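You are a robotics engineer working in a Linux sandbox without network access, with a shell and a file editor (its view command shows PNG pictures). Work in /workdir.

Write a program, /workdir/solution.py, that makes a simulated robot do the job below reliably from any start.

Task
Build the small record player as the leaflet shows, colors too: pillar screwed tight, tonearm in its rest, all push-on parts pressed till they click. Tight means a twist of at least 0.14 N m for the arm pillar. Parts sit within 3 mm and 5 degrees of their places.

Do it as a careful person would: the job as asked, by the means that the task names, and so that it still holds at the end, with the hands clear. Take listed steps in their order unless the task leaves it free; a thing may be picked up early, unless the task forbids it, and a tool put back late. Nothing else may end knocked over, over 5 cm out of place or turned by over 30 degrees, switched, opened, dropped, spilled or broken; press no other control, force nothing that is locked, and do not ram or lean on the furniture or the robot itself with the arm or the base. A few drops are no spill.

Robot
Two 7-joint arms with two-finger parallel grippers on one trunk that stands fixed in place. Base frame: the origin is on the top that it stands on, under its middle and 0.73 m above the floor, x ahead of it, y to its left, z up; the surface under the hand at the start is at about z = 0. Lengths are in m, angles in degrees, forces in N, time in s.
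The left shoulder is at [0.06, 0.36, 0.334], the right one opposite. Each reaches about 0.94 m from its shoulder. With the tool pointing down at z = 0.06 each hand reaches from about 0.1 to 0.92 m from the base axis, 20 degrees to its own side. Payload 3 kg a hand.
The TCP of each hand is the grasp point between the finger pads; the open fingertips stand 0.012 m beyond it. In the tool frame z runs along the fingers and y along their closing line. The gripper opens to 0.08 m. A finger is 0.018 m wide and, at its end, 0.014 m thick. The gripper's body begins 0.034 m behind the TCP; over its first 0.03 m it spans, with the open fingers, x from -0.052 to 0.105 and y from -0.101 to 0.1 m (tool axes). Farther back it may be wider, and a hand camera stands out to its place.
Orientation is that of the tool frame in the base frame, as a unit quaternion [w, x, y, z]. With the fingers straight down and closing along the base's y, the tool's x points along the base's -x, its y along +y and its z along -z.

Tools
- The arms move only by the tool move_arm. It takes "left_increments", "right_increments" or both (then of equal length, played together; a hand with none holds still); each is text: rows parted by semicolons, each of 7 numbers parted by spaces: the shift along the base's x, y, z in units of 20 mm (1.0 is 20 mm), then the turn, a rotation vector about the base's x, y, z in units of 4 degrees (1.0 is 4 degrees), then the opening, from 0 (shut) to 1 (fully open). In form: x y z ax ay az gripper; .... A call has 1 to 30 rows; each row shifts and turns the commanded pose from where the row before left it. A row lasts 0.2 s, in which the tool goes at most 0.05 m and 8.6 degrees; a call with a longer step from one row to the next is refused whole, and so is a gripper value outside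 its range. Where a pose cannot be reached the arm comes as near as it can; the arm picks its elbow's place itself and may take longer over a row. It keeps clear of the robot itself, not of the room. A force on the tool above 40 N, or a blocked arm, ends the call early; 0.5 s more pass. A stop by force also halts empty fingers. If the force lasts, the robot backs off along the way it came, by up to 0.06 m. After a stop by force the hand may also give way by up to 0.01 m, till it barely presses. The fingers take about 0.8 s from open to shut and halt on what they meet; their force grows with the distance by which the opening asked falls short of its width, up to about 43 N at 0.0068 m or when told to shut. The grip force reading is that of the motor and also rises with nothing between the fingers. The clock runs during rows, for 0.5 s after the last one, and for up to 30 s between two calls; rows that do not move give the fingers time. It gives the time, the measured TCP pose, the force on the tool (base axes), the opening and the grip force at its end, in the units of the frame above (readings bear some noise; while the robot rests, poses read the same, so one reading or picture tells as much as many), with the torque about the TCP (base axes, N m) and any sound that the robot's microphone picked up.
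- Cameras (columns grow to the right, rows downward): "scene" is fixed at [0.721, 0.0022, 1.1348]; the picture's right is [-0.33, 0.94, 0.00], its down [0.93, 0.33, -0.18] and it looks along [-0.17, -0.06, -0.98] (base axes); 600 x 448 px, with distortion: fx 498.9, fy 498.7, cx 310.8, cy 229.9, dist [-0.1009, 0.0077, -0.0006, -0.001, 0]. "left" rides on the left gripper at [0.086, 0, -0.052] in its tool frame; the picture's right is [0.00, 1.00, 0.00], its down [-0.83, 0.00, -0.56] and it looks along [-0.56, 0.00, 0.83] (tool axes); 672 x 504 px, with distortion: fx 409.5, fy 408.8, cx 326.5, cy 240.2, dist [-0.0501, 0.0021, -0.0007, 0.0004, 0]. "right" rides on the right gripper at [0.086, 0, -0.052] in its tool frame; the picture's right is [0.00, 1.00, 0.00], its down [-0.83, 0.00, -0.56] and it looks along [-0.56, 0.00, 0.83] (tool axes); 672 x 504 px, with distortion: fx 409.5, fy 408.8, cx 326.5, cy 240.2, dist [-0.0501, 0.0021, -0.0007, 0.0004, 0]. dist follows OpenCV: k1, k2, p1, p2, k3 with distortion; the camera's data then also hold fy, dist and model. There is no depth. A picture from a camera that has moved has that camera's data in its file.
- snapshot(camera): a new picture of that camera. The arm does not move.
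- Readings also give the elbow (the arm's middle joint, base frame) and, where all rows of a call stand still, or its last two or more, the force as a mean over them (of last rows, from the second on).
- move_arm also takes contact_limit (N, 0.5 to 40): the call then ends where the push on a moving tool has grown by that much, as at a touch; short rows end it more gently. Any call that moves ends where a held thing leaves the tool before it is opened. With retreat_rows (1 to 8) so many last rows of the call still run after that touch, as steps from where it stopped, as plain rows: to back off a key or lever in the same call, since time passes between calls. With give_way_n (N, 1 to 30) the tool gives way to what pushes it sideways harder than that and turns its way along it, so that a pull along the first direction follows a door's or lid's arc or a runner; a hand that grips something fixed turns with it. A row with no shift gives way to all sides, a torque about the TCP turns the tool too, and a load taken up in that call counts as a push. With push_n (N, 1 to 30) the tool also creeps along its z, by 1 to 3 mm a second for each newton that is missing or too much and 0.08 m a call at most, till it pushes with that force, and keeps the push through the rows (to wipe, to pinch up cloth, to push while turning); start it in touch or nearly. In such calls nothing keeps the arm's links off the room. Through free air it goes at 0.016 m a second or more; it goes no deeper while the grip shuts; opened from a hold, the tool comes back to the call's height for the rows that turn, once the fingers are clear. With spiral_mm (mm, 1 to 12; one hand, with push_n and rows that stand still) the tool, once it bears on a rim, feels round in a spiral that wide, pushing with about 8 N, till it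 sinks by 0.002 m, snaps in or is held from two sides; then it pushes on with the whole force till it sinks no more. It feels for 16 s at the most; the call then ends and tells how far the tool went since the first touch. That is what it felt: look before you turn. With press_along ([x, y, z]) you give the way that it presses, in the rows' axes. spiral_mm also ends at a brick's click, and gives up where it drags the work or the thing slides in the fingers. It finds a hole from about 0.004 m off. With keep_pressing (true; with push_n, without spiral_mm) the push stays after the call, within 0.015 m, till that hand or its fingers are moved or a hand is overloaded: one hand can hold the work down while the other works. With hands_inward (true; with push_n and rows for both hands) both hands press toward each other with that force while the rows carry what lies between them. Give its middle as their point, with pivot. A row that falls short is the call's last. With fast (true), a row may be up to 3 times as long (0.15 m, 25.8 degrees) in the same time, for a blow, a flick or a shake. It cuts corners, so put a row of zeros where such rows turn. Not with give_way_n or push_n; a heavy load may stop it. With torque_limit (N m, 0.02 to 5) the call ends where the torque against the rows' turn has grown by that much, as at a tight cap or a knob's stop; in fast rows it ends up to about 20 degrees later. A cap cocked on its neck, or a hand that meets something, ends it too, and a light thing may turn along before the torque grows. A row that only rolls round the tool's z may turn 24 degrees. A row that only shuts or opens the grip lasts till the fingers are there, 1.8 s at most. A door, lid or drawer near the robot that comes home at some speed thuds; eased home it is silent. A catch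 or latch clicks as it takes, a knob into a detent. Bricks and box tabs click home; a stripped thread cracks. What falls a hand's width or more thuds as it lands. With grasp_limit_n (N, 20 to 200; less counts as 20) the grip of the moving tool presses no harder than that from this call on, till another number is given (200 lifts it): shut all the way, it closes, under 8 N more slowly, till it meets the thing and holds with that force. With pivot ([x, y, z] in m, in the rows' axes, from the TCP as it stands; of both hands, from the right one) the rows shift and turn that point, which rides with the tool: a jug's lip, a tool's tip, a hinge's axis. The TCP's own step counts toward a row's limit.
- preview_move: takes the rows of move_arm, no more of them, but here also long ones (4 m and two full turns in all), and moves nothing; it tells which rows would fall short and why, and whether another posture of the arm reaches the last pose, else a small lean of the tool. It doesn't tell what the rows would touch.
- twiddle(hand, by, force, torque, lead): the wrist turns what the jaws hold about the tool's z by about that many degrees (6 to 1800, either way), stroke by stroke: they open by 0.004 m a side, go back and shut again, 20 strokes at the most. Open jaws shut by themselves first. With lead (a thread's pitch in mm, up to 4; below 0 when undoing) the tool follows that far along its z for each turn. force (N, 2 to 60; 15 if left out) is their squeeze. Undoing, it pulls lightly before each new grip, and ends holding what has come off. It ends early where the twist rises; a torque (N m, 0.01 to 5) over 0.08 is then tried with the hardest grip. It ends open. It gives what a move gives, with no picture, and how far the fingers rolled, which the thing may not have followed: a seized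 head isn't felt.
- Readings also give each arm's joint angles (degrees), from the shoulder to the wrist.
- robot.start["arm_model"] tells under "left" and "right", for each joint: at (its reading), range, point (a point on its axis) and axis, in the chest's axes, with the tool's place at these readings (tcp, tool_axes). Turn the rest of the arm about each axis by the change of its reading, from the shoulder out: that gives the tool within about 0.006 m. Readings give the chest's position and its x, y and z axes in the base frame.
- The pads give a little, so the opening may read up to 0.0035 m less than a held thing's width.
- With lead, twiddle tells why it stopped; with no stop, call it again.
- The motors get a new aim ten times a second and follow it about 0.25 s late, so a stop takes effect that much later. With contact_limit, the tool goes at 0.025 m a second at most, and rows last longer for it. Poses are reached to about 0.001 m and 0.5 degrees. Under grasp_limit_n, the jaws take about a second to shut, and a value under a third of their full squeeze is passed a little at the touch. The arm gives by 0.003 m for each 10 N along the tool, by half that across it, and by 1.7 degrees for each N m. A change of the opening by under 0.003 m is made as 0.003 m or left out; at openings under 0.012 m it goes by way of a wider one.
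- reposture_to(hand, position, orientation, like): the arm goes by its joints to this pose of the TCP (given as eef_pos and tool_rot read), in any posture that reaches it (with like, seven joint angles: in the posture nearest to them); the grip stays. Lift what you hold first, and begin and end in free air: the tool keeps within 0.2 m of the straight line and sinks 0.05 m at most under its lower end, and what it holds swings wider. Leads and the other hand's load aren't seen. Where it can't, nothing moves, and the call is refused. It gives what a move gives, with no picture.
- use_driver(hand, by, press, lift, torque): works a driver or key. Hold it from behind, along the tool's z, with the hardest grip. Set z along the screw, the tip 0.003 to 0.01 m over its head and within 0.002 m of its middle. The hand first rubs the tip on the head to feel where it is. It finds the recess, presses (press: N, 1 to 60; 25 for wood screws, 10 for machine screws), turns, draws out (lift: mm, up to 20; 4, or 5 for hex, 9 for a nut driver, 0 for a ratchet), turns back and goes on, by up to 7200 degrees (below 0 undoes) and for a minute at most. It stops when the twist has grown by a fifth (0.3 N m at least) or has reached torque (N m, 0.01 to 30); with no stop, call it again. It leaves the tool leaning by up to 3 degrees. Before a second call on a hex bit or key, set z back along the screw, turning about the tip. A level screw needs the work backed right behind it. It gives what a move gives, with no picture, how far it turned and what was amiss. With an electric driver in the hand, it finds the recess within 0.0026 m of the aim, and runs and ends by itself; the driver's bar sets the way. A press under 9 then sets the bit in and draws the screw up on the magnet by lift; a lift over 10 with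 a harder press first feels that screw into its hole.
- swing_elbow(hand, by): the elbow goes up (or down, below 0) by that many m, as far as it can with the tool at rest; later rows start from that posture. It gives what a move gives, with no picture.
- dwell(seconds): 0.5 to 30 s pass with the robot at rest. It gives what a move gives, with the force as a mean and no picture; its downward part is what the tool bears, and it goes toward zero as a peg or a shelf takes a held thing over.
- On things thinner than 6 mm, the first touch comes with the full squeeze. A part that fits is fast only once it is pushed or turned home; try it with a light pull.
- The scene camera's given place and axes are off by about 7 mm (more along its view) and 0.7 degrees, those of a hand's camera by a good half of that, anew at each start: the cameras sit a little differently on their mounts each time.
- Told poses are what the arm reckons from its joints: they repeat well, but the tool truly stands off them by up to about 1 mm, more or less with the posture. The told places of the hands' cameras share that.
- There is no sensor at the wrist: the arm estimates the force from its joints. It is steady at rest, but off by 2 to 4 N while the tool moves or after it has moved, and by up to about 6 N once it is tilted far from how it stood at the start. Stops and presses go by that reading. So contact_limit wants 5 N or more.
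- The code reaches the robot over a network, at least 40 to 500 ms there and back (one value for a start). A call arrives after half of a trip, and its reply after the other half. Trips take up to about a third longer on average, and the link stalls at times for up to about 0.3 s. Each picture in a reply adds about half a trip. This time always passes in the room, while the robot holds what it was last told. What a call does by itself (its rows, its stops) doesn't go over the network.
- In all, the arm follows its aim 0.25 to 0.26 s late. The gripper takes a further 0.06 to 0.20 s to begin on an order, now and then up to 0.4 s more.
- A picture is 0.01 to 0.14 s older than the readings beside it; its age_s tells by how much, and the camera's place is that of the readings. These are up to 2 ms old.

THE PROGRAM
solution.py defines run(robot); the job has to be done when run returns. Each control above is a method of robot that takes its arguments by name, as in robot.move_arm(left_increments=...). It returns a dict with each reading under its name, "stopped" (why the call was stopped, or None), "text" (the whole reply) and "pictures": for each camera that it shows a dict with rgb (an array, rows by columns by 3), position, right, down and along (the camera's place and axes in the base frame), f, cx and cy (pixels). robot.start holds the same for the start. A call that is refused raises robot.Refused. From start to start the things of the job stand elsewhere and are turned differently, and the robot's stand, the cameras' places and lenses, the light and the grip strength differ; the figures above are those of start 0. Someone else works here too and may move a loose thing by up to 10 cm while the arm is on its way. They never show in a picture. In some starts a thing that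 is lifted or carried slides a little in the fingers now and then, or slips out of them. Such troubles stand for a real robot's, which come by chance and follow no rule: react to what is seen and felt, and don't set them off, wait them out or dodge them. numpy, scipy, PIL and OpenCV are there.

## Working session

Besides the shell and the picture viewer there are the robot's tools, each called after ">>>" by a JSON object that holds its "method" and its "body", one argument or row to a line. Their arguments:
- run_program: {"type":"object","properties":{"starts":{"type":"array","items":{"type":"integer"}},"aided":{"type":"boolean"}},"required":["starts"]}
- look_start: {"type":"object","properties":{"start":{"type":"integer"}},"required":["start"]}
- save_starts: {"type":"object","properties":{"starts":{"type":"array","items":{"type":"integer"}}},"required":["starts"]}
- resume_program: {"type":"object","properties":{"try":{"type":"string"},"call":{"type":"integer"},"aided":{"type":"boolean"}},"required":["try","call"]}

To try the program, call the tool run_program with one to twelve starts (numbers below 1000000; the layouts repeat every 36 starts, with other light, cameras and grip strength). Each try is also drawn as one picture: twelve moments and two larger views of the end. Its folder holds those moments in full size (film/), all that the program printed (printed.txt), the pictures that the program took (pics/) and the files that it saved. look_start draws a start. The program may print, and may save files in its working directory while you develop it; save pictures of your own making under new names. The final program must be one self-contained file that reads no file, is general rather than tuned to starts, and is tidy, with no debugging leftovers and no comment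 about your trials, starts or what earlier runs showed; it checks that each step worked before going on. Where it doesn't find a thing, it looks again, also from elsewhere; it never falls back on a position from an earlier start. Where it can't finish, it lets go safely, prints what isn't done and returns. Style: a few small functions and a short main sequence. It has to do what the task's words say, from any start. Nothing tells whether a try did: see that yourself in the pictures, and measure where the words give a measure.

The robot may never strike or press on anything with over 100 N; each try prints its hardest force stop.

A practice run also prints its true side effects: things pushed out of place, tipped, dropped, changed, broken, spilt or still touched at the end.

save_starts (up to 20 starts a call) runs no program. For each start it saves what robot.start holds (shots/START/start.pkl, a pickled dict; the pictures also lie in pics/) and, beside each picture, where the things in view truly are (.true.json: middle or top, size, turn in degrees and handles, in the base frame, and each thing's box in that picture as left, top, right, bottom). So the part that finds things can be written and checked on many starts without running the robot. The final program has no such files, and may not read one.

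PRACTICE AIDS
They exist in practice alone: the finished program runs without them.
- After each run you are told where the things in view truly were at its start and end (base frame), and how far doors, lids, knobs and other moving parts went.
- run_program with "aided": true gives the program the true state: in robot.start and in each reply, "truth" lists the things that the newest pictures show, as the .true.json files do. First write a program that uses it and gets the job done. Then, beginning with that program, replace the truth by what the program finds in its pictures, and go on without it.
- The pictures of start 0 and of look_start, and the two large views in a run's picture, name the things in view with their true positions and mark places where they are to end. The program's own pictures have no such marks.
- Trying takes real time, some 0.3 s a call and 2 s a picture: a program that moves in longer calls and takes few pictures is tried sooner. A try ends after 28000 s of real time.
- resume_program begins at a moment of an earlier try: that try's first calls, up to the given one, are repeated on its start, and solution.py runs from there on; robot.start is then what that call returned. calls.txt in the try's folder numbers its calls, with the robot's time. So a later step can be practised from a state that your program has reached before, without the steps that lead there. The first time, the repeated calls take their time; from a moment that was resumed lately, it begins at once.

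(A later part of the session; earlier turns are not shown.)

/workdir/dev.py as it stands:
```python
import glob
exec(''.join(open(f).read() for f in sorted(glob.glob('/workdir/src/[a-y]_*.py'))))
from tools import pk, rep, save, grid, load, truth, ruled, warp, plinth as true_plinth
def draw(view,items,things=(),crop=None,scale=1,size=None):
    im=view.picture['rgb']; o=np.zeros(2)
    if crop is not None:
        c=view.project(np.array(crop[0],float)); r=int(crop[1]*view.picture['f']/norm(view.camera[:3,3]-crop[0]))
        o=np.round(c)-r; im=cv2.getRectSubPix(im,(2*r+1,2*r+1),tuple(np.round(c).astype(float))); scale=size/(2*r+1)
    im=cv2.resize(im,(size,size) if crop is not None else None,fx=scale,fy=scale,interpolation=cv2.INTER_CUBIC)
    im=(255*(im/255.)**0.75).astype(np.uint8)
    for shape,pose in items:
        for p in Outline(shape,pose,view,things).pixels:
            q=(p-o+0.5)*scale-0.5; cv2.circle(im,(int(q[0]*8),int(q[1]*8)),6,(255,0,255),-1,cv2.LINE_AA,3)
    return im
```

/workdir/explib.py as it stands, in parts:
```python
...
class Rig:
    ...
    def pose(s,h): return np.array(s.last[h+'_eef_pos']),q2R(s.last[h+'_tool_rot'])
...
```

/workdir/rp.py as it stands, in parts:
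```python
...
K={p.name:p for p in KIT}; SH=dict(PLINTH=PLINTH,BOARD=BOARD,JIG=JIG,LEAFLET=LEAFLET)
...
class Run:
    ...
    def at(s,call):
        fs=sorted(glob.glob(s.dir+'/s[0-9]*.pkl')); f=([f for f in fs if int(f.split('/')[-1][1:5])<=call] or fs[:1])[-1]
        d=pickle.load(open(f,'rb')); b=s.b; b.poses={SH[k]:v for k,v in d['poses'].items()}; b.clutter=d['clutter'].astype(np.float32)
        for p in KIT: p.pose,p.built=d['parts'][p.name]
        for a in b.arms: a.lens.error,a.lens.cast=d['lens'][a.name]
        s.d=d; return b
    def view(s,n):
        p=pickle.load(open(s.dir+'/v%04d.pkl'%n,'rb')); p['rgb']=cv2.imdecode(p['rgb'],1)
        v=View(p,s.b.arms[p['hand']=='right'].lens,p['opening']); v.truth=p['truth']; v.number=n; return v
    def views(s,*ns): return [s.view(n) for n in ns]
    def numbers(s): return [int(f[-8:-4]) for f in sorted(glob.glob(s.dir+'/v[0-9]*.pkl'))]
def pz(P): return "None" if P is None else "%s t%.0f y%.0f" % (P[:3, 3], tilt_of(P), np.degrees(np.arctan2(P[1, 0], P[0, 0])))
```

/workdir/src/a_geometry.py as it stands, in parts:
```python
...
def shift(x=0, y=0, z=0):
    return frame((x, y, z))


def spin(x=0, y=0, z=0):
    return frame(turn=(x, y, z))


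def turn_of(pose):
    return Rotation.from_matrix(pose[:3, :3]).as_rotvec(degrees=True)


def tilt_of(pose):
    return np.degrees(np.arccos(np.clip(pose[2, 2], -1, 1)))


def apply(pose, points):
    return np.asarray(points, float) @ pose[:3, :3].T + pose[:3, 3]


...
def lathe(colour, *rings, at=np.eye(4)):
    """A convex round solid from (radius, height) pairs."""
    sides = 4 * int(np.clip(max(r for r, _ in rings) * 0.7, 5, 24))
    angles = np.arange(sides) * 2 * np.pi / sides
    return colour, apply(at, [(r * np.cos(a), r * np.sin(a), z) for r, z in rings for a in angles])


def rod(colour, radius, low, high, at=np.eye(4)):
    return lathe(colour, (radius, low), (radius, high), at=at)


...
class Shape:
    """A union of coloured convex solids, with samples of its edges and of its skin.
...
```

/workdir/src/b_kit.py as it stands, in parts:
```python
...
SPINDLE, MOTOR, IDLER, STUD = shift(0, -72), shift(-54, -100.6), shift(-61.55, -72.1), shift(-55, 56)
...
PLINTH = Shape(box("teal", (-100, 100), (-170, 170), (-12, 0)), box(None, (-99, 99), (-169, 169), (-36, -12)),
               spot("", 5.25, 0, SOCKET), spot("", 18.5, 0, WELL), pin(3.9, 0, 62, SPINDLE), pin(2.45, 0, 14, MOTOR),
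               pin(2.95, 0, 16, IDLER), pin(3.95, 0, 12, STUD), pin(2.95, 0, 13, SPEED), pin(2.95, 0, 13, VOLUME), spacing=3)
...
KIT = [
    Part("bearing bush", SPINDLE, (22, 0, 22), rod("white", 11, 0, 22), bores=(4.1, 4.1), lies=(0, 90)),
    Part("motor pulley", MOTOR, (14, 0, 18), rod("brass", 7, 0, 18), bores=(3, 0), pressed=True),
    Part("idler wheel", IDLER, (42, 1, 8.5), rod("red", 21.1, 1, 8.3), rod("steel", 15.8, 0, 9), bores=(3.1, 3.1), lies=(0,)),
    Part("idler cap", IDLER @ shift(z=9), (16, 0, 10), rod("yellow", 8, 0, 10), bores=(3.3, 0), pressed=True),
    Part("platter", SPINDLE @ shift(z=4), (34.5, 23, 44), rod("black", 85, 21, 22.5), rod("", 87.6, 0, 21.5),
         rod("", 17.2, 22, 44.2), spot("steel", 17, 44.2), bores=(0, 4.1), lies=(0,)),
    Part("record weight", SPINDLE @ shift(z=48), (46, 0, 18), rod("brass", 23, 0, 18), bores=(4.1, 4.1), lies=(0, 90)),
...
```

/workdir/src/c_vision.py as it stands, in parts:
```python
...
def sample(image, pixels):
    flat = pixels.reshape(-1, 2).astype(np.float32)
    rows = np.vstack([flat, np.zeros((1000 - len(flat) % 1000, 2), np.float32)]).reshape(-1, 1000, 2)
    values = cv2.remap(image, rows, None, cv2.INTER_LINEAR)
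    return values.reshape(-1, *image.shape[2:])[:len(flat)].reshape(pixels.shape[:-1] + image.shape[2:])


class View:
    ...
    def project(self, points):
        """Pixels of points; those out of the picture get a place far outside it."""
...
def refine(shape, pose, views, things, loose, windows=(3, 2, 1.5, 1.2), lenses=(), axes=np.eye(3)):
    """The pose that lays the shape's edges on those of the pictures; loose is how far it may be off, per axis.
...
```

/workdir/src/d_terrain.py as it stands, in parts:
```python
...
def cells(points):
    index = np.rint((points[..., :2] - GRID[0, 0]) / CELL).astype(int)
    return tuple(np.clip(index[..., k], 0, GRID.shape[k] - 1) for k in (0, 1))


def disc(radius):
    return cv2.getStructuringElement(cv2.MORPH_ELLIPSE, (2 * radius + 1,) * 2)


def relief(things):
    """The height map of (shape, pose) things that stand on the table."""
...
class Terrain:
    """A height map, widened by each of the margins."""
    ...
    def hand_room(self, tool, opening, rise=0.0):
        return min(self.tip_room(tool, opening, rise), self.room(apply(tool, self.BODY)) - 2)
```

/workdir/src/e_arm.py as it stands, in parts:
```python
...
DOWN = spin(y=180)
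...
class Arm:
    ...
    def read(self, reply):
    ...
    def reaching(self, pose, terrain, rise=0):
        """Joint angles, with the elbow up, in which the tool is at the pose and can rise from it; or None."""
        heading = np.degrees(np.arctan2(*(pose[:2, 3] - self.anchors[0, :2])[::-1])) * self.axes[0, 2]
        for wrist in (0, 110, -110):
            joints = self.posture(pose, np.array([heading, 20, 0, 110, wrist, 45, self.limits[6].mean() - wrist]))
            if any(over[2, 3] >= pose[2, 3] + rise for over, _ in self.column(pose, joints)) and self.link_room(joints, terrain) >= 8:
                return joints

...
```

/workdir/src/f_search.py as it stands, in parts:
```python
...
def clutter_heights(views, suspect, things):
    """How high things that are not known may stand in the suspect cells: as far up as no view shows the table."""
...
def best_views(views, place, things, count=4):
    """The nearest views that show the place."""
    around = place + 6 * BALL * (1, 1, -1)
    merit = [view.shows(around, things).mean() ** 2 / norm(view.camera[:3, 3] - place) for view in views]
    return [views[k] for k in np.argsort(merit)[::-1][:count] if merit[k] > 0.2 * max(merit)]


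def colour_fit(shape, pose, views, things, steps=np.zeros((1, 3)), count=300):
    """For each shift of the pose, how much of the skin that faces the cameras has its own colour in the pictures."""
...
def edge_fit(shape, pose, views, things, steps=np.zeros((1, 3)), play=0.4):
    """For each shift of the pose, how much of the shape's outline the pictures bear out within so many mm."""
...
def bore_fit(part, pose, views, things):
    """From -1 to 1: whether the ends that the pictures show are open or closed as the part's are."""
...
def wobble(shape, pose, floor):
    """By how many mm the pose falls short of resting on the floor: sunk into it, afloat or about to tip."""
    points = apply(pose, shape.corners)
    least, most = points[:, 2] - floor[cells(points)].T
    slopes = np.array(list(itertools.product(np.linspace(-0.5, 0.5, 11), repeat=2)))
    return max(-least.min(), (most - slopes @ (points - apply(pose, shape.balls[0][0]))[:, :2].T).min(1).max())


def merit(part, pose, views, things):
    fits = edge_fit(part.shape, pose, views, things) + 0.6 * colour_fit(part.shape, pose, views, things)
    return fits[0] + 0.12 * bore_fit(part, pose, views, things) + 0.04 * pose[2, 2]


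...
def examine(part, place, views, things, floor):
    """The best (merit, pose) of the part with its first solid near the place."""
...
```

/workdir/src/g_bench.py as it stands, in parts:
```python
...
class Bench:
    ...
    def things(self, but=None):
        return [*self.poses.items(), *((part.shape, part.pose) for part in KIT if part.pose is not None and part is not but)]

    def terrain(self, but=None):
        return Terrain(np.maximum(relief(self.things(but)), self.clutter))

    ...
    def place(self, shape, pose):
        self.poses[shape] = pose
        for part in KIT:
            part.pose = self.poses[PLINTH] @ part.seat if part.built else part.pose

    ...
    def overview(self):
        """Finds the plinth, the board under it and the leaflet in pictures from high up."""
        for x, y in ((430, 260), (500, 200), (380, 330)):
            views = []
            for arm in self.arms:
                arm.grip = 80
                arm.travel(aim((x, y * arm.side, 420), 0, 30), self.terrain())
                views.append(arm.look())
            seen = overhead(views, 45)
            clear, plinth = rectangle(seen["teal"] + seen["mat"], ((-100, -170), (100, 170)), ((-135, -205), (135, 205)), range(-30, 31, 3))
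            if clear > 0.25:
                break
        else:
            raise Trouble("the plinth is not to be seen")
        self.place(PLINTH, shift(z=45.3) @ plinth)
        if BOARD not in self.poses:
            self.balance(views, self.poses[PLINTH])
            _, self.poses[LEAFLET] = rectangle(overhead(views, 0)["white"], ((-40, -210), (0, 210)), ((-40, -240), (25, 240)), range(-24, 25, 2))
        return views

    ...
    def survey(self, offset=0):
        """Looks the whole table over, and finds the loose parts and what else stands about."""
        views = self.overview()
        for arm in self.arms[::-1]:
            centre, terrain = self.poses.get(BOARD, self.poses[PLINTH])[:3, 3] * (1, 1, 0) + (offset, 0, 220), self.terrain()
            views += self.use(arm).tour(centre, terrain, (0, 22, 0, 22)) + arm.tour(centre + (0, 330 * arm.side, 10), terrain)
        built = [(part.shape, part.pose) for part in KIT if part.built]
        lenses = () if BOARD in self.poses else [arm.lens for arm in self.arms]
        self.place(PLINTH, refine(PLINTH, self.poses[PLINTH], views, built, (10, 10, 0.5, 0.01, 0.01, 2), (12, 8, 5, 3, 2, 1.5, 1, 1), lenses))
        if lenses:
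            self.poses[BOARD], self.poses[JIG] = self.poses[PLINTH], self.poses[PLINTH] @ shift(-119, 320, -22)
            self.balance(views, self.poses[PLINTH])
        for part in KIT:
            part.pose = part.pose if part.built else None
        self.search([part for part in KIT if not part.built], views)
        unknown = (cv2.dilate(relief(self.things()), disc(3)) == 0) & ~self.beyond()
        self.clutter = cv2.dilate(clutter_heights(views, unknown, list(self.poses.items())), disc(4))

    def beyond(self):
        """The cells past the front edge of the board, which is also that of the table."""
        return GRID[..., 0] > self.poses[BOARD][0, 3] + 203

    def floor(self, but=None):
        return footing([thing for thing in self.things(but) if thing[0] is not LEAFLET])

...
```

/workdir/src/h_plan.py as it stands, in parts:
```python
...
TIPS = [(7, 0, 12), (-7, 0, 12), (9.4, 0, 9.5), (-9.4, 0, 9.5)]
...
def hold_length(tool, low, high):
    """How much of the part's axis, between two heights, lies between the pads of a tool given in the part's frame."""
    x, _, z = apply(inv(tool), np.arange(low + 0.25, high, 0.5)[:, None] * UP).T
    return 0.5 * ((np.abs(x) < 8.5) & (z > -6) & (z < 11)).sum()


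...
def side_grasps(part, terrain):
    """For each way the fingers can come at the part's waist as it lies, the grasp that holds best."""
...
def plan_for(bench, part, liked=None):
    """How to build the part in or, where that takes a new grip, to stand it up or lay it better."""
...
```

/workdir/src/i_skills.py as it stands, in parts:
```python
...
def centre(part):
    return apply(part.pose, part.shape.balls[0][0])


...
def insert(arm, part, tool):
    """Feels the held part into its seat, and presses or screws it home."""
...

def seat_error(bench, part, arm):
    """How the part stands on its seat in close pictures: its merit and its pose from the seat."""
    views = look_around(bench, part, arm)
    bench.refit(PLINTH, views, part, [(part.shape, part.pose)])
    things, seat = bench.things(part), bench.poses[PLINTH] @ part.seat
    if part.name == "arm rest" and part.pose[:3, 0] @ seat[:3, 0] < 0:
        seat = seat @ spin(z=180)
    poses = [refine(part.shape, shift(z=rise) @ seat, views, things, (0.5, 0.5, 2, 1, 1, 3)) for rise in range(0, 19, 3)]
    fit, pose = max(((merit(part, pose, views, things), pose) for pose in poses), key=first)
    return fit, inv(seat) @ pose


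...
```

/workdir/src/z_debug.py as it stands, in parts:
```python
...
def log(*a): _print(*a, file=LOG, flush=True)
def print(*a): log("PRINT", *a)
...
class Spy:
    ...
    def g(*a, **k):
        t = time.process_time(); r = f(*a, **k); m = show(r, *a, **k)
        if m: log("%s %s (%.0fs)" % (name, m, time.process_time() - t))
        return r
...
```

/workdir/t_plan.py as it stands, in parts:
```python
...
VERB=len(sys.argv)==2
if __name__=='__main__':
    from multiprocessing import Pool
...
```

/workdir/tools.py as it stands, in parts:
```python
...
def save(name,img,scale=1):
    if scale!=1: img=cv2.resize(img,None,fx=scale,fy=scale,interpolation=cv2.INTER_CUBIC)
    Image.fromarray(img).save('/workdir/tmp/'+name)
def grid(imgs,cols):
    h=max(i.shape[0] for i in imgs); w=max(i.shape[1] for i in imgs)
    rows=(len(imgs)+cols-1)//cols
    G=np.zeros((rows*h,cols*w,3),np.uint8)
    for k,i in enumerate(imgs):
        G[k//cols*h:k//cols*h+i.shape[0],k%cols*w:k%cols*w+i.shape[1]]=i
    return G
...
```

View /workdir/tmp/a.png

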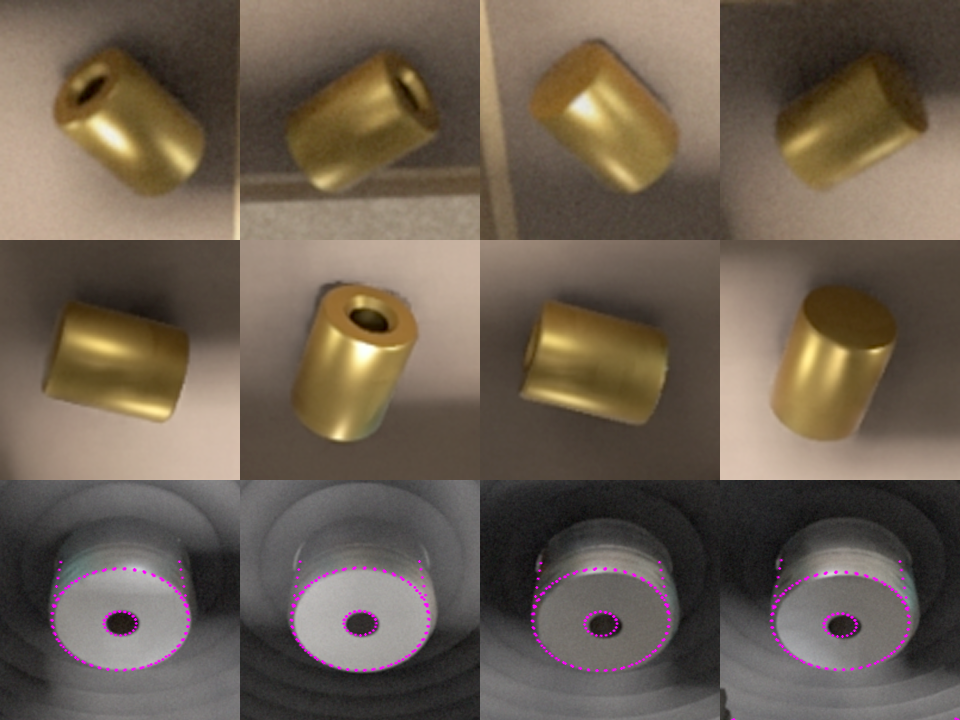

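```bash
cd /workdir; cat > t1.py <<'EOF'
from rp import *
r=Run('013_start0'); b=r.at(114); p=K['motor pulley']; V=r.views(105,108,111,114); c=centre(p)
ims=[draw(v,[(p.shape,p.pose)],crop=(c,17),size=240) for v in V]
th=b.things(p)
F=refine(p.shape,p.pose@shift(z=18)@spin(x=180),V,th,(2,2,.7,.02,.02,8))
for P in (p.pose,F): print(pz(P),edge_fit(p.shape,P,V,th),colour_fit(p.shape,P,V,th),bore_fit(p,P,V,th),merit(p,P,V,th),wobble(p.shape,P,b.floor(p)))
ims+=[draw(v,[(p.shape,F)],crop=(c,17),size=240) for v in V]
b=r.at(211); p=K['platter']; c=apply(p.pose,(0,0,35))
S=Shape(lathe("",(19.3,22),(19.3,41.5),(17.2,44.2)))
ims+=[draw(v,[(S,p.pose)],crop=(c,32),size=240) for v in r.views(202,205,208,214)]
save('a.png',grid(ims,4))
EOF
export OMP_NUM_THREADS=1 OPENBLAS_NUM_THREADS=1; rm -f tmp/*.png; python t1.py; tail -9 tmp/find.log
```

```text
[ 651.44 -404.28   15.38] t90 y136 [0.53] [0.77] 0.18726676205051854 1.011676236434055 0.48552712958908906
[ 640.85 -389.82   14.99] t90 y131 [0.55] [0.79] -0.24680122971995655 0.9975455762711594 0.8780307922541075
62 38s 
63 45s 
64 50s  [motor pulley d2 tilt 77/90 m1.07]
65 46s 
66 51s 
68 55s 
69 51s 
70 134s 
71 126s  [motor pulley d3 tilt 58/81 m1.07]
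```

View /workdir/tmp/a.png

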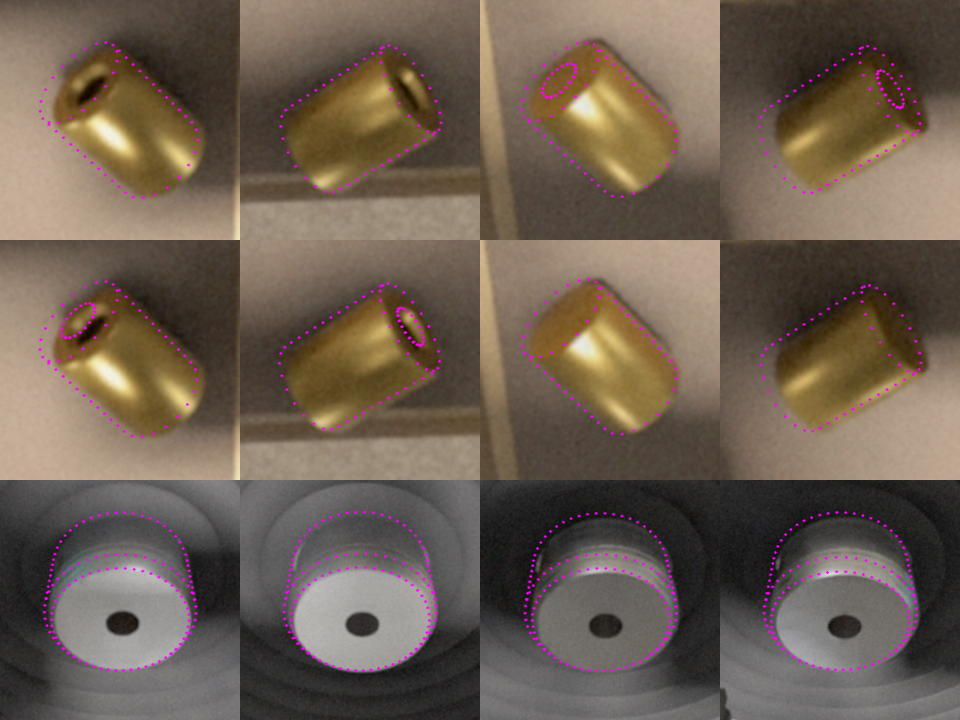

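```bash
cd /workdir; cat > t1.py <<'EOF'
from rp import *
import re
def tours(r):
    out=[];name=None
    for l in open(r.dir+'/log.txt'):
        if l.startswith('===='): name=re.match(r'==== (.*) #',l).group(1)
        if l.startswith('tour'): last=eval(l[5:l.index(']')+1])
        if l.startswith('locate'): out.append((name,'loc',last))
        if l.startswith('seat_error'): out.append((name,'seat',last))
    return out
def ray(e0,e1,d): # sideways shift at depth d
    return (apply(inv(e1)@e0,(0,0,d))-(0,0,d))
if __name__=='__main__':
  for run in ('013_start0','013_start43'):
    r=Run(run); b=r.at(58); E={a.lens:a.lens.error.copy() for a in b.arms}
    for a in b.arms: print(a.name,a.lens.error[:3,3],turn_of(a.lens.error))
    seen=set()
    for name,kind,ns in tours(r):
        if (name,kind) in seen: continue
        seen.add((name,kind))
        b=r.at(ns[-1] if kind=='loc' else ns[-1]+17); V=r.views(*ns); l=V[0].lens; p=K[name]
        if kind=='loc': P=refine(p.shape,p.pose,V,b.things(p),(2,2,1,1,1,3),(4,3,2,1.5,1.2),[l])
        else: P=refine(PLINTH,b.poses[PLINTH],V,[(q.shape,q.pose) for q in KIT if q.built],(2,2,.3,.01,.01,1),(4,3,2,1.5,1.2),[l])
        print('%-14s %-4s %s'%(name,kind,'lr'[l is b.arms[1].lens]),ray(E[l],l.error,150),l.error[:3,3],turn_of(l.error))
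EOF
export OMP_NUM_THREADS=1 OPENBLAS_NUM_THREADS=1; python t1.py
```

```text
left [ 0.77 -0.22  2.24] [ 0.17 -0.03  0.01]
right [-1.46 -0.77  6.6 ] [ 0.09 -0.49 -0.41]
bearing bush   loc  r [ 0.85 -0.24 -0.35] [-2.22 -1.25  6.95] [-0.19 -0.52 -0.41]
bearing bush   seat r [0.88 0.53 0.59] [-1.88 -1.1   6.01] [ 0.16 -0.66 -0.23]
motor pulley   loc  r [1.01 0.95 4.75] [-3.05 -0.66  1.84] [ 0.48 -0.26 -0.16]
idler wheel    loc  r [0.86 0.74 1.03] [-2.64 -0.01  5.57] [ 0.66 -0.36 -0.25]
idler wheel    seat r [0.92 0.44 0.23] [-2.15 -1.21  6.36] [ 0.09 -0.57 -0.44]
idler cap      loc  r [0.77 0.26 2.77] [-2.04 -1.53  3.83] [-0.11 -0.55 -0.42]
platter        loc  r [0.78 0.35 0.57] [-2.47 -1.58  6.02] [-0.09 -0.4  -0.37]
record weight  loc  r [0.94 1.   1.37] [-2.41 -0.07  5.23] [ 0.73 -0.48 -0.48]
record weight  seat r [1.05 0.48 0.35] [-2.29 -1.21  6.24] [ 0.1  -0.57 -0.41]
arm rest       loc  l [-0.27  0.63  1.47] [ 1.75 -0.61  0.78] [ 0.25 -0.3  -0.21]
arm pillar     loc  l [-0.09  0.43  1.04] [ 1.01 -0.51  1.2 ] [ 0.22 -0.09 -0.06]
left [-0.08 -0.53 -1.68] [-0.13 -0.04  0.24]
right [ 2.98 -0.71  2.07] [ 0.19  0.31 -0.17]
bearing bush   loc  r [-1.05  0.65  1.11] [3.92 2.3  1.  ] [ 1.58  0.35 -0.12]
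bearing bush   seat r [-0.88  0.28  0.04] [ 3.79 -1.07  2.03] [ 0.16  0.34 -0.19]
motor pulley   loc  r [-1.22  0.84  3.67] [ 2.94 -0.89 -1.61] [0.43 0.77 0.14]
motor pulley   seat r [-0.94  0.06 -0.23] [ 3.72 -1.08  2.3 ] [ 0.07  0.39 -0.19]
idler wheel    loc  r [-1.01  0.39  0.6 ] [ 3.51 -0.17  1.47] [ 0.54  0.49 -0.05]
idler wheel    seat r [-0.9   0.16 -0.06] [ 3.81 -1.09  2.13] [ 0.11  0.34 -0.21]
idler cap      loc  r [-1.04  0.58  2.78] [ 4.    1.54 -0.69] [ 1.25  0.31 -0.25]
idler cap      seat r [-0.88  0.06 -0.1 ] [ 3.83 -0.93  2.17] [ 0.13  0.33 -0.19]
platter        loc  r [-1.09  0.35  0.11] [ 4.07 -1.1   1.95] [ 0.17  0.31 -0.16]
record weight  loc  r [-0.95  0.54  0.63] [3.18 0.02 1.45] [ 0.67  0.6  -0.02]
record weight  seat r [-1.03  0.2   0.07] [ 3.99 -1.15  2.  ] [ 0.1   0.32 -0.15]
arm rest       loc  l [0.28 0.54 1.35] [-0.46 -1.29 -3.02] [-0.22  0.    0.29]
arm pillar     loc  l [0.34 0.01 0.51] [ 0.83 -2.   -2.17] [-0.69 -0.51 -0.12]
arm pillar     seat l [0.07 0.4  0.5 ] [-0.01 -0.75 -2.18] [-0.07 -0.09  0.3 ]
tonearm        loc  l [0.23 0.56 0.97] [-0.53 -0.97 -2.64] [-0.08  0.05  0.35]
counterweight  loc  l [ 0.3  -0.05 -0.4 ] [-0.48 -0.02 -1.27] [0.04 0.   0.31]
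counterweight  seat l [0.15 0.35 0.38] [-0.13 -0.8  -2.06] [-0.1  -0.07  0.25]
pivot cap      loc  l [0.3  0.53 6.81] [-0.33 -3.6  -8.45] [-1.06 -0.05  0.33]
pivot cap      seat l [0.22 0.5  0.48] [-0.55 -0.86 -2.16] [-0.07  0.06  0.09]
speaker        loc  l [ 0.3  -0.34  2.35] [-0.37  0.25 -4.02] [ 0.03 -0.04  0.27]
speaker        seat l [0.04 0.25 0.2 ] [ 0.06 -0.93 -1.87] [-0.19 -0.1   0.23]
orange knob    loc  l [ 0.34 -1.05 -2.95] [ 0.27 -4.21  1.32] [-1.98 -0.3   0.1 ]
orange knob    seat l [0.19 0.24 0.22] [-0.18 -0.72 -1.89] [-0.11 -0.07  0.21]
white knob     loc  l [ 0.21 -0.85 -2.19] [ 0.13 -4.06  0.56] [-1.83 -0.2   0.18]
white knob     seat l [0.13 0.35 0.31] [-0.07 -0.76 -1.99] [-0.09 -0.09  0.33]
grille         loc  l [0.13 0.21 1.48] [-0.05 -3.29 -3.13] [-1.1  -0.09  0.3 ]
grille         seat l [ 0.15  0.24 -0.01] [-0.31 -0.68 -1.67] [-0.1 -0.   0.1]
```

```bash
cd /workdir; cat > t2.py <<'EOF'
from t1 import *
for run in ('013_start0','013_start43'):
    r=Run(run); b=r.at(58); L=[a.lens for a in b.arms]; l=L[1]
    far=r.views(*[n for n in r.numbers() if n<=58]); close=r.views(93,96,99,102); bush=[(K['bearing bush'].shape,b.poses[PLINTH]@SPINDLE)]
    def show(t): print(t,l.error[:3,3],turn_of(l.error),'at150',apply(l.error,(0,0,150))-(0,0,150),P[:3,3])
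    P=b.poses[PLINTH]; show('start')
    for i in range(3):
        P=refine(PLINTH,P,far,(),(10,10,.5,.01,.01,2),(3,2,1.5,1,1),L); show('far again')
    b=r.at(58); P=b.poses[PLINTH]
    for i in range(2):
        P=refine(PLINTH,P,far+close,bush,(10,10,.5,.01,.01,2),(4,3,2,1.5,1,1),L); show('far+close')
    b=r.at(58); P=b.poses[PLINTH]
    for i in range(2):
        P=refine(PLINTH,P,close,bush,(10,10,.5,.01,.01,2),(4,3,2,1.5,1,1),[l]); show('close')
EOF
export OMP_NUM_THREADS=1 OPENBLAS_NUM_THREADS=1; python t2.py
```

```text
start [-1.46 -0.77  6.6 ] [ 0.09 -0.49 -0.41] at150 [-2.73 -1.    6.6 ] [466.12 -49.47  44.91]
far again [-2.46 -0.62  6.03] [ 0.12 -0.48 -0.42] at150 [-3.74 -0.93  6.02] [466.06 -50.05  44.93]
far again [-2.47 -0.6   5.98] [ 0.12 -0.49 -0.41] at150 [-3.74 -0.92  5.97] [466.08 -50.11  44.99]
far again [-2.47 -0.59  5.94] [ 0.12 -0.49 -0.4 ] at150 [-3.74 -0.9   5.94] [466.08 -50.12  45.03]
far+close [-2.29 -0.43  5.56] [ 0.15 -0.51 -0.44] at150 [-3.63 -0.82  5.55] [466.05 -49.97  45.12]
far+close [-2.3  -0.38  5.47] [ 0.15 -0.51 -0.44] at150 [-3.63 -0.77  5.47] [466.05 -49.97  45.21]
close [-1.85 -0.67  5.38] [ 0.16 -0.67 -0.23] at150 [-3.61 -1.09  5.37] [466.45 -49.83  44.9 ]
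close [-1.53 -0.66  5.36] [ 0.17 -0.8  -0.04] at150 [-3.62 -1.09  5.35] [466.73 -49.83  44.89]
start [ 2.98 -0.71  2.07] [ 0.19  0.31 -0.17] at150 [ 3.79 -1.21  2.07] [516.37  -1.66  45.  ]
far again [ 3.82 -0.61  2.45] [ 0.17  0.33 -0.19] at150 [ 4.68 -1.07  2.45] [516.41  -0.35  45.12]
far again [ 3.82 -0.62  2.39] [ 0.17  0.33 -0.2 ] at150 [ 4.68 -1.06  2.38] [516.41  -0.33  45.19]
far again [ 3.81 -0.61  2.36] [ 0.17  0.33 -0.2 ] at150 [ 4.68 -1.06  2.36] [516.4   -0.32  45.22]
far+close [ 3.73 -0.7   2.09] [ 0.17  0.34 -0.21] at150 [ 4.63 -1.14  2.09] [516.51  -0.42  45.38]
far+close [ 3.71 -0.66  1.97] [ 0.16  0.35 -0.21] at150 [ 4.62 -1.09  1.97] [516.5   -0.4   45.52]
close [ 3.82 -1.18  2.23] [ 0.17  0.32 -0.18] at150 [ 4.67 -1.62  2.23] [517.04  -0.76  45.01]
close [ 3.84 -1.2   2.23] [ 0.16  0.32 -0.16] at150 [ 4.67 -1.63  2.23] [517.05  -0.76  45.02]
```

```bash
cd /workdir; python - <<'EOF'
s=open('src/g_bench.py').read()
s=s.replace('''        self.place(PLINTH, refine(PLINTH, self.poses[PLINTH], views, built, (10, 10, 0.5, 0.01, 0.01, 2), (12, 8, 5, 3, 2, 1.5, 1, 1), lenses))
''','''        for windows in ((12, 8, 5, 3, 2), (3, 2, 1.5, 1), (1.5, 1)):
            self.place(PLINTH, refine(PLINTH, self.poses[PLINTH], views, built, (10, 10, 0.3, 0.01, 0.01, 2), windows, lenses))
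''').replace("shift(z=45.3)","shift(z=45.1)")
open('src/g_bench.py','w').write(s)
s=open('src/b_kit.py').read()
s=s.replace('''(34.5, 23, 44), rod("black", 85, 21, 22.5), rod("", 87.6, 0, 21.5),
         rod("", 17.2, 22, 44.2), spot''','''(38.5, 23, 43), rod("black", 85, 21, 22.5), rod("", 87.6, 0, 21.5),
         lathe("", (18.6, 22), (18.6, 42.5), (17.2, 44.2)), spot''')
open('src/b_kit.py','w').write(s)
s=open('rp.py').read()
s=s.replace('''        s.d=d; return b''','''        for a,e in zip(b.arms,getattr(s,'fix',())): a.lens.error=e.copy()
        s.d=d; return b
    def recal(s):
        b=s.at(58); far=s.views(*[n for n in s.numbers() if n<=58]); P=b.poses[PLINTH]
        for w in ((3,2,1.5,1),(1.5,1)): P=refine(PLINTH,P,far,(),(10,10,.3,.01,.01,2),w,[a.lens for a in b.arms])
        s.fix=[a.lens.error.copy() for a in b.arms]''')
open('rp.py','w').write(s)
EOF
cat > t2.py <<'EOF'
from rp import *
r=Run('013_start0'); r.recal(); b=r.at(114); p=K['motor pulley']; V=r.views(105,108,111,114); th=b.things(p)
f,P=examine(p,centre(p),V,th,b.floor(p)); F=refine(p.shape,P@shift(z=18)@spin(x=180),V,th,(2,2,.7,.02,.02,8))
for P in (P,F): print(pz(P),edge_fit(p.shape,P,V,th),colour_fit(p.shape,P,V,th),bore_fit(p,P,V,th),merit(p,P,V,th),wobble(p.shape,P,b.floor(p)))
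print(b.arms[1].limits.T, b.arms[1].anchors, b.arms[1].zero)
for call,name in ((142,'motor pulley'),(199,'idler cap')):
    b=r.at(call); p=K[name]; ter=b.terrain(p); G=side_grasps(p,ter); print(name,pz(p.pose),len(G))
    rows=[(int(180-tilt_of(p.pose@g.tool)),int(ter.hand_room(p.pose@g.tool,g.width+7)),int(any(a.reaching(p.pose@g.tool,ter,60) is not None for a in b.arms))) for g in G]
    print(sorted(collections.Counter(rows).items()))
c=centre(p); save('a.png',grid([draw(v,[(p.shape,p.pose)],crop=(c,60),size=400) for v in r.views(188,192,195,199)],4))
EOF
export OMP_NUM_THREADS=1 OPENBLAS_NUM_THREADS=1; rm -f tmp/*.png; python t2.py
```

```text
[ 641.44 -390.06   15.3 ] t90 y129 [0.69] [0.8] 0.32729385906301467 1.2110269622764138 0.5678740487849243
[ 651.53 -404.97   15.05] t90 y132 [0.65] [0.8] 0.0736489646868566 1.1390522563107328 0.8191680182850316
[[-164.  -99. -164.    6. -164.  -33. -209.]
 [ 164.   99.  164.  174.  164.  179.  119.]] [[  60.  -359.8  334. ]
 [  60.  -359.8  334. ]
 [  14.2 -364.6  646.7]
 [  94.2 -348.6  658.6]
 [ 450.7 -280.2  508.5]
 [ 450.7 -280.2  508.5]
 [ 537.  -264.   401.4]] [  5.96  -8.38   5.27 132.95   0.95  55.47  10.58]
motor pulley [ 511.24 -199.99   62.34] t180 y93 300
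[((0, -4, 1), 2), ((0, -2, 1), 1), ((0, 12, 1), 4), ((0, 22, 1), 5), ((5, -4, 1), 2), ((5, -2, 1), 1), ((5, 6, 1), 2), ((5, 22, 1), 7), ((6, -4, 1), 1), ((6, -2, 1), 1), ((6, 2, 1), 1), ((6, 6, 1), 2), ((6, 12, 1), 2), ((6, 22, 1), 5), ((11, -4, 1), 2), ((11, -2, 1), 1), ((11, 2, 1), 1), ((11, 6, 1), 1), ((11, 12, 1), 2), ((11, 22, 1), 5), ((12, -4, 1), 1), ((12, -2, 1), 1), ((12, 2, 1), 1), ((12, 6, 1), 1), ((12, 12, 1), 1), ((12, 22, 1), 7), ((17, -4, 1), 1), ((17, -2, 1), 3), ((17, 0, 1), 1), ((17, 6, 1), 2), ((17, 12, 1), 2), ((17, 22, 1), 3), ((18, -4, 1), 2), ((18, 0, 1), 2), ((18, 22, 1), 8), ((23, -4, 1), 3), ((23, -2, 1), 3), ((23, 2, 1), 1), ((23, 12, 1), 3), ((23, 22, 1), 2), ((24, -4, 1), 2), ((24, -2, 1), 2), ((24, 12, 1), 1), ((24, 22, 1), 7), ((29, -4, 1), 3), ((29, -2, 1), 4), ((29, 0, 1), 1), ((29, 6, 1), 2), ((29, 22, 1), 2), ((30, -4, 1), 4), ((30, 12, 1), 3), ((30, 22, 1), 5), ((35, -4, 1), 5), ((35, -2, 1), 3), ((35, 2, 1), 2), ((35, 12, 1), 2), ((36, -4, 0), 1), ((36, -4, 1), 3), ((36, 2, 1), 1), ((36, 6, 1), 1), ((36, 12, 1), 3), ((36, 22, 1), 3), ((41, -4, 1), 5), ((41, -2, 1), 2), ((41, 0, 1), 1), ((41, 2, 1), 2), ((41, 12, 1), 2), ((42, -4, 0), 2), ((42, -4, 1), 2), ((42, 0, 1), 1), ((42, 2, 1), 1), ((42, 6, 1), 1), ((42, 12, 1), 4), ((42, 22, 1), 1), ((47, -4, 1), 8), ((47, 2, 1), 3), ((47, 6, 1), 1), ((48, -4, 0), 2), ((48, -4, 1), 3), ((48, 2, 1), 3), ((48, 6, 1), 1), ((48, 12, 1), 3), ((53, -4, 0), 1), ((53, -4, 1), 10), ((53, 2, 1), 1), ((54, -4, 0), 1), ((54, -4, 1), 7), ((54, 2, 1), 1), ((54, 12, 1), 3), ((59, -4, 0), 2), ((59, -4, 1), 9), ((59, 2, 1), 1), ((60, -4, 0), 1), ((60, -4, 1), 7), ((60, 0, 1), 1), ((60, 6, 1), 2), ((60, 12, 1), 1), ((65, -4, 0), 2), ((65, -4, 1), 9), ((65, -2, 1), 1), ((66, -4, 0), 1), ((66, -4, 1), 7), ((66, 0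, 1), 1), ((66, 2, 1), 2), ((66, 12, 1), 1), ((71, -4, 0), 1), ((71, -4, 1), 11), ((72, -4, 0), 1), ((72, -4, 1), 7), ((72, -2, 1), 1), ((72, 0, 1), 2), ((72, 6, 1), 1)]
idler cap [ 402.76 -459.31    1.03] t0 y5 28
[((0, -4, 1), 2), ((5, -4, 1), 2), ((6, -4, 1), 2), ((11, -4, 1), 2), ((12, -4, 1), 2), ((17, -4, 1), 2), ((18, -4, 1), 2), ((23, -4, 1), 2), ((24, -4, 1), 2), ((29, -4, 1), 2), ((30, -4, 1), 2), ((35, -4, 1), 2), ((36, -4, 1), 2), ((42, -4, 1), 2)]
```

View /workdir/tmp/a.png

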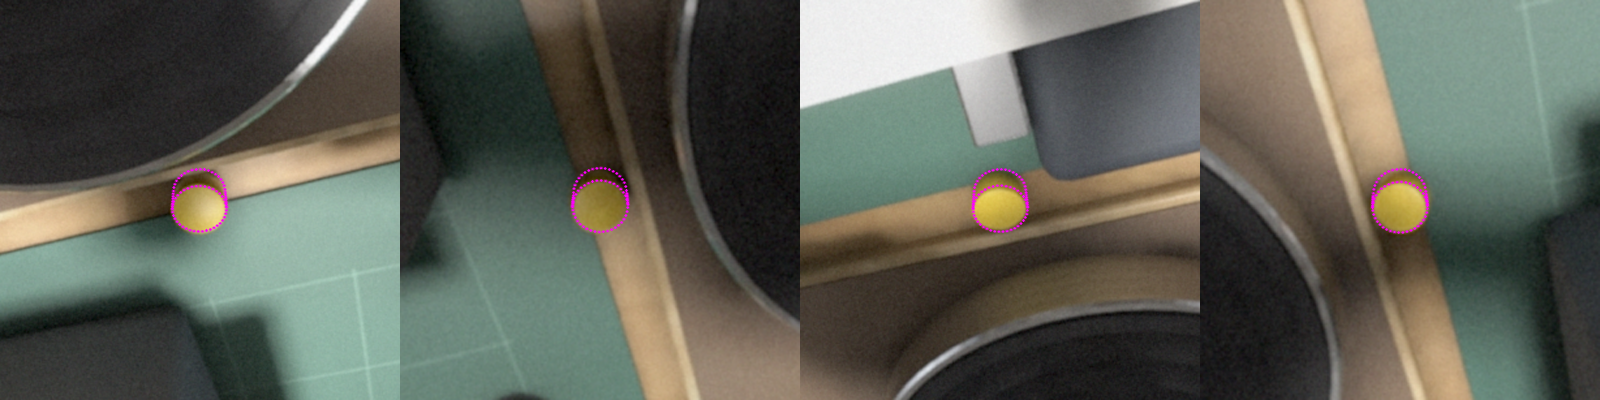

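```bash
cd /workdir; cat >> rp.py <<'EOF'
def hmap(b,p,c,R=170,s=3,but=True):
    H=np.maximum(relief(b.things(p if but else None)),b.clutter); i,j=cells(np.array(c)); n=R//2
    H=np.pad(H,n)[i:i+2*n,j:j+2*n]; im=cv2.applyColorMap(np.clip(H*2.3,0,255).astype(np.uint8),cv2.COLORMAP_TURBO)[...,::-1]
    im=cv2.resize(im,None,fx=s,fy=s,interpolation=cv2.INTER_NEAREST); cv2.circle(im,(n*s,n*s),4,(255,255,255),1)
    for a in range(10,2*n,15):
        for d in range(10,2*n,15): cv2.putText(im,'%d'%H[a,d],(d*s-8,a*s+4),0,.35,(255,255,255),1)
    return im
def ortho(V,c,z,things=(),R=170,s=3):
    n=R//2; g=np.dstack(np.meshgrid(*[np.arange(2*n*s)*2/s-R]*2,indexing='ij'))+c[:2]; P=np.insert(g,2,z,axis=2)
    return [sample(v.picture['rgb'],v.project(P)) for v in V]
EOF
cat > t2.py <<'EOF'
from rp import *
r=Run('013_start0'); b=r.at(199); p=K['idler cap']; c=centre(p)
V=best_views(r.views(*[n for n in r.numbers() if n<=58]),np.array([350,-520,77.]),(),2)
save('a.png',grid([hmap(b,p,c)]+ortho(V[:1],c,77)+ortho(V[:1],c,0),3))
print([t for t in sum([r.view(n).truth for n in (23,26,29,32)],[]) if 'feeder' in t['name']][:1])
EOF
export OMP_NUM_THREADS=1 OPENBLAS_NUM_THREADS=1; rm -f tmp/*.png; python t2.py
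```

```text
[]
```

View /workdir/tmp/a.png

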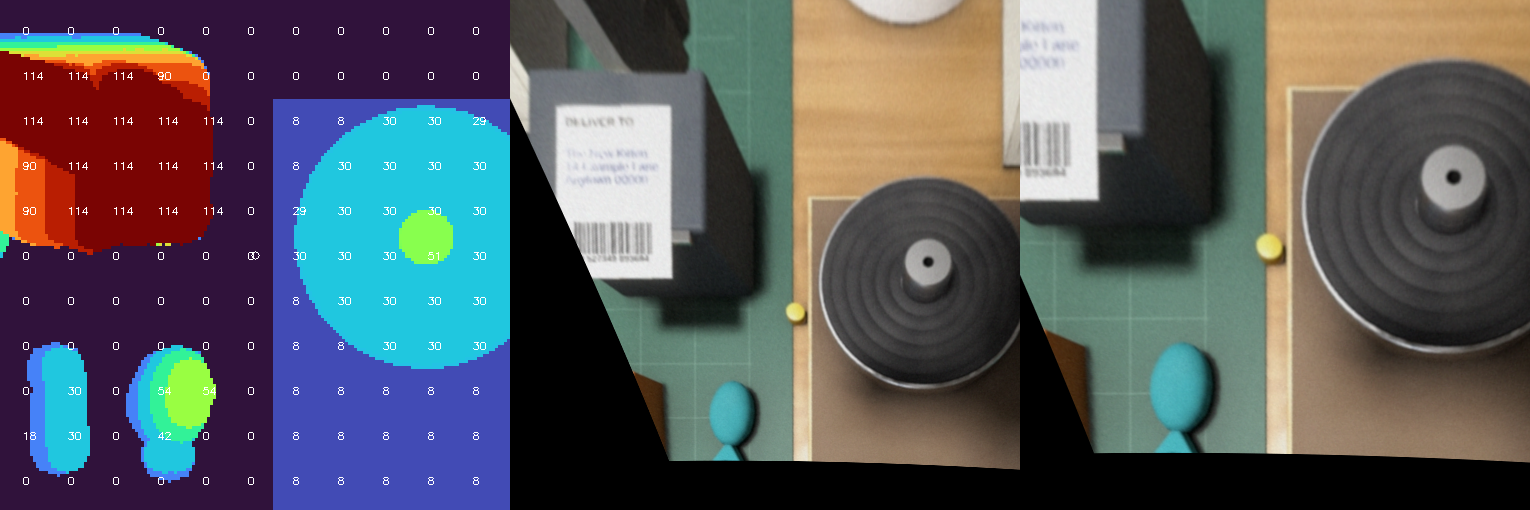

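```bash
cd /workdir; cat > t2.py <<'EOF'
from rp import *
r=Run('013_start0'); r.recal(); b=r.at(58); V=r.views(*[n for n in r.numbers() if n<=58])
unknown = (cv2.dilate(relief(b.things()), disc(3)) == 0) & ~b.beyond()
raw=clutter_heights(V,unknown.copy(),list(b.poses.items()))
b=r.at(199); p=K['idler cap']; c=centre(p); b.clutter=raw; ims=[hmap(b,p,c)]
near=clutter_heights(r.views(188,192,195,199),raw>0,list(b.poses.items())); b.clutter=np.minimum(raw,near); ims+=[hmap(b,p,c)]
save('a.png',grid(ims+[r.view(195).picture['rgb']],3))
for pad in (4,2,1,0):
    b.clutter=cv2.dilate(np.minimum(raw,near),disc(pad)); pl=plan_for(b,p)
    print(pad,pl and (pl.final,pz(p.pose@pl.grasp.tool),b.terrain(p).hand_room(p.pose@pl.grasp.tool,23),pl.grasp.worth))
EOF
export OMP_NUM_THREADS=1 OPENBLAS_NUM_THREADS=1; rm -f tmp/*.png; python t2.py
```

```text
4 None
2 None
1 None
0 None
```

View /workdir/tmp/a.png

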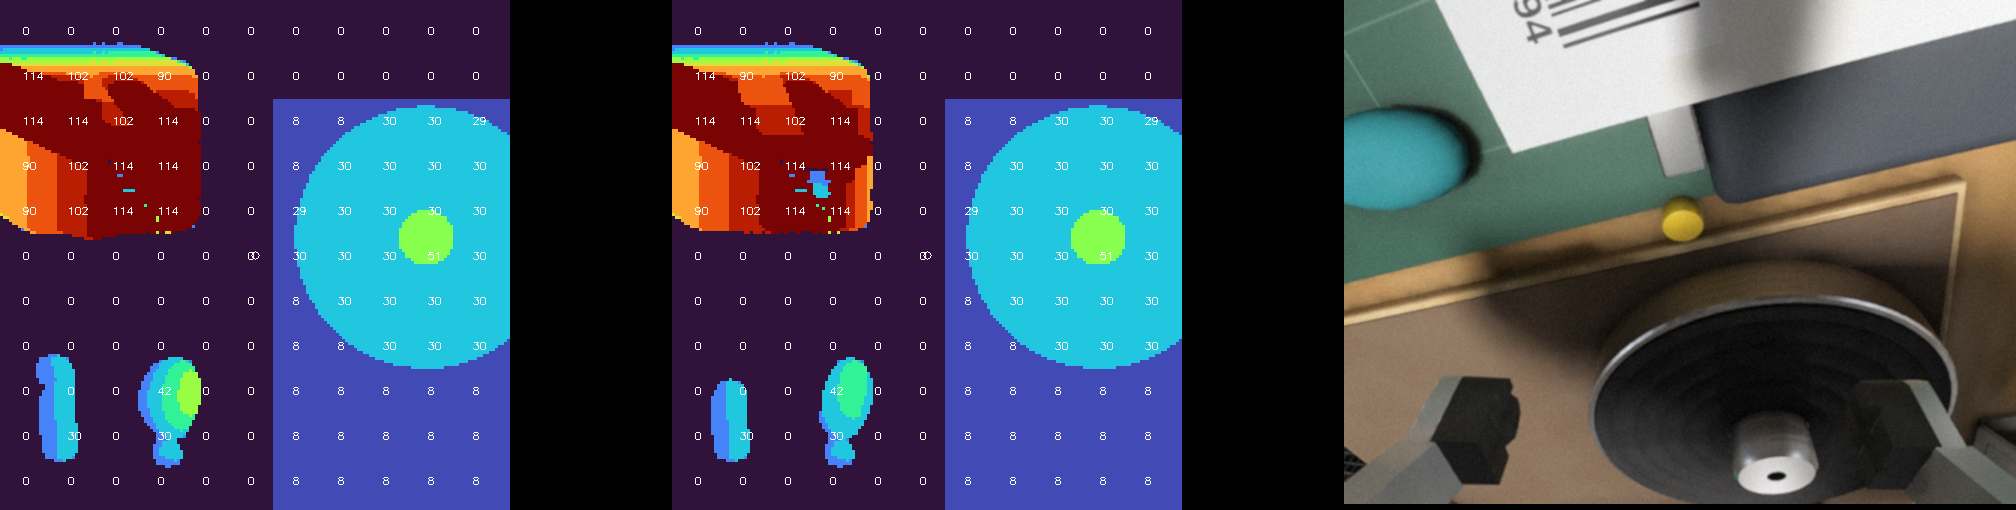

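```bash
cd /workdir; cat > t2.py <<'EOF'
from rp import *
r=Run('013_start0'); r.recal(); b=r.at(58); V=r.views(*[n for n in r.numbers() if n<=58])
unknown = (cv2.dilate(relief(b.things()), disc(3)) == 0) & ~b.beyond()
raw=clutter_heights(V,unknown.copy(),list(b.poses.items()))
b=r.at(199); p=K['idler cap']; print(len(Terrain.BODY),len(Terrain.TIP))
for pad,cap,plat in ((4,114,1),(0,114,1),(0,90,1),(4,90,1),(4,114,0),(0,114,0)):
    b=r.at(199)
    if not plat: K['platter'].pose=None
    b.clutter=np.minimum(cv2.dilate(raw,disc(pad)),cap); ter=b.terrain(p); ok=[]; t0=time.time()
    for tilt in range(-48,49,6):
      for aside in (-4,0,4):
        for h in np.arange(4,16,1.5):
            T=shift(aside,0,h)@DOWN@spin(y=tilt)@shift(z=-3)
            if hold_length(T,0,10)<5 or apply(T,TIPS)[:,2].min()<1.6: continue
            for yaw in [*range(60,121,5),*range(240,301,5)]:
                W=shift(*p.pose[:3,3])@spin(z=yaw)@T
                if ter.hand_room(W,23)>=0: ok.append((tilt,yaw,aside,h,int(ter.hand_room(W,23)),b.arms[1].reaching(W,ter,60) is not None))
    print(pad,cap,plat,len(ok),sorted(set((o[0],o[1],o[5]) for o in ok))[:14],'%.0fs'%(time.time()-t0))
EOF
export OMP_NUM_THREADS=1 OPENBLAS_NUM_THREADS=1; python t2.py
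```

```text
1962 317
4 114 1 2 [(24, 100, True)] 0s
0 114 1 15 [(6, 95, True), (12, 95, True), (12, 100, True), (18, 95, True), (18, 100, True), (24, 95, True), (24, 100, True), (24, 105, True)] 0s
0 90 1 28 [(6, 95, True), (12, 95, True), (12, 100, True), (18, 90, True), (18, 95, True), (18, 100, True), (24, 75, True), (24, 80, True), (24, 85, True), (24, 90, True), (24, 95, True), (24, 100, True), (24, 105, True)] 0s
4 90 1 15 [(18, 95, True), (24, 80, True), (24, 85, True), (24, 90, True), (24, 95, True), (24, 100, True)] 0s
4 114 0 29 [(-24, 255, False), (-24, 260, False), (-24, 265, True), (-24, 270, True), (-24, 275, True), (-24, 280, True), (24, 100, True), (30, 100, True), (36, 95, True), (36, 100, True), (42, 85, True), (42, 90, True), (42, 95, True), (42, 100, True)] 0s
0 114 0 78 [(-24, 255, False), (-24, 260, False), (-24, 265, True), (-24, 270, True), (-24, 275, True), (-24, 280, True), (-24, 285, True), (-18, 260, False), (-18, 265, True), (-18, 270, True), (-18, 275, True), (-18, 280, True), (-12, 270, True), (-12, 275, True)] 1s
```

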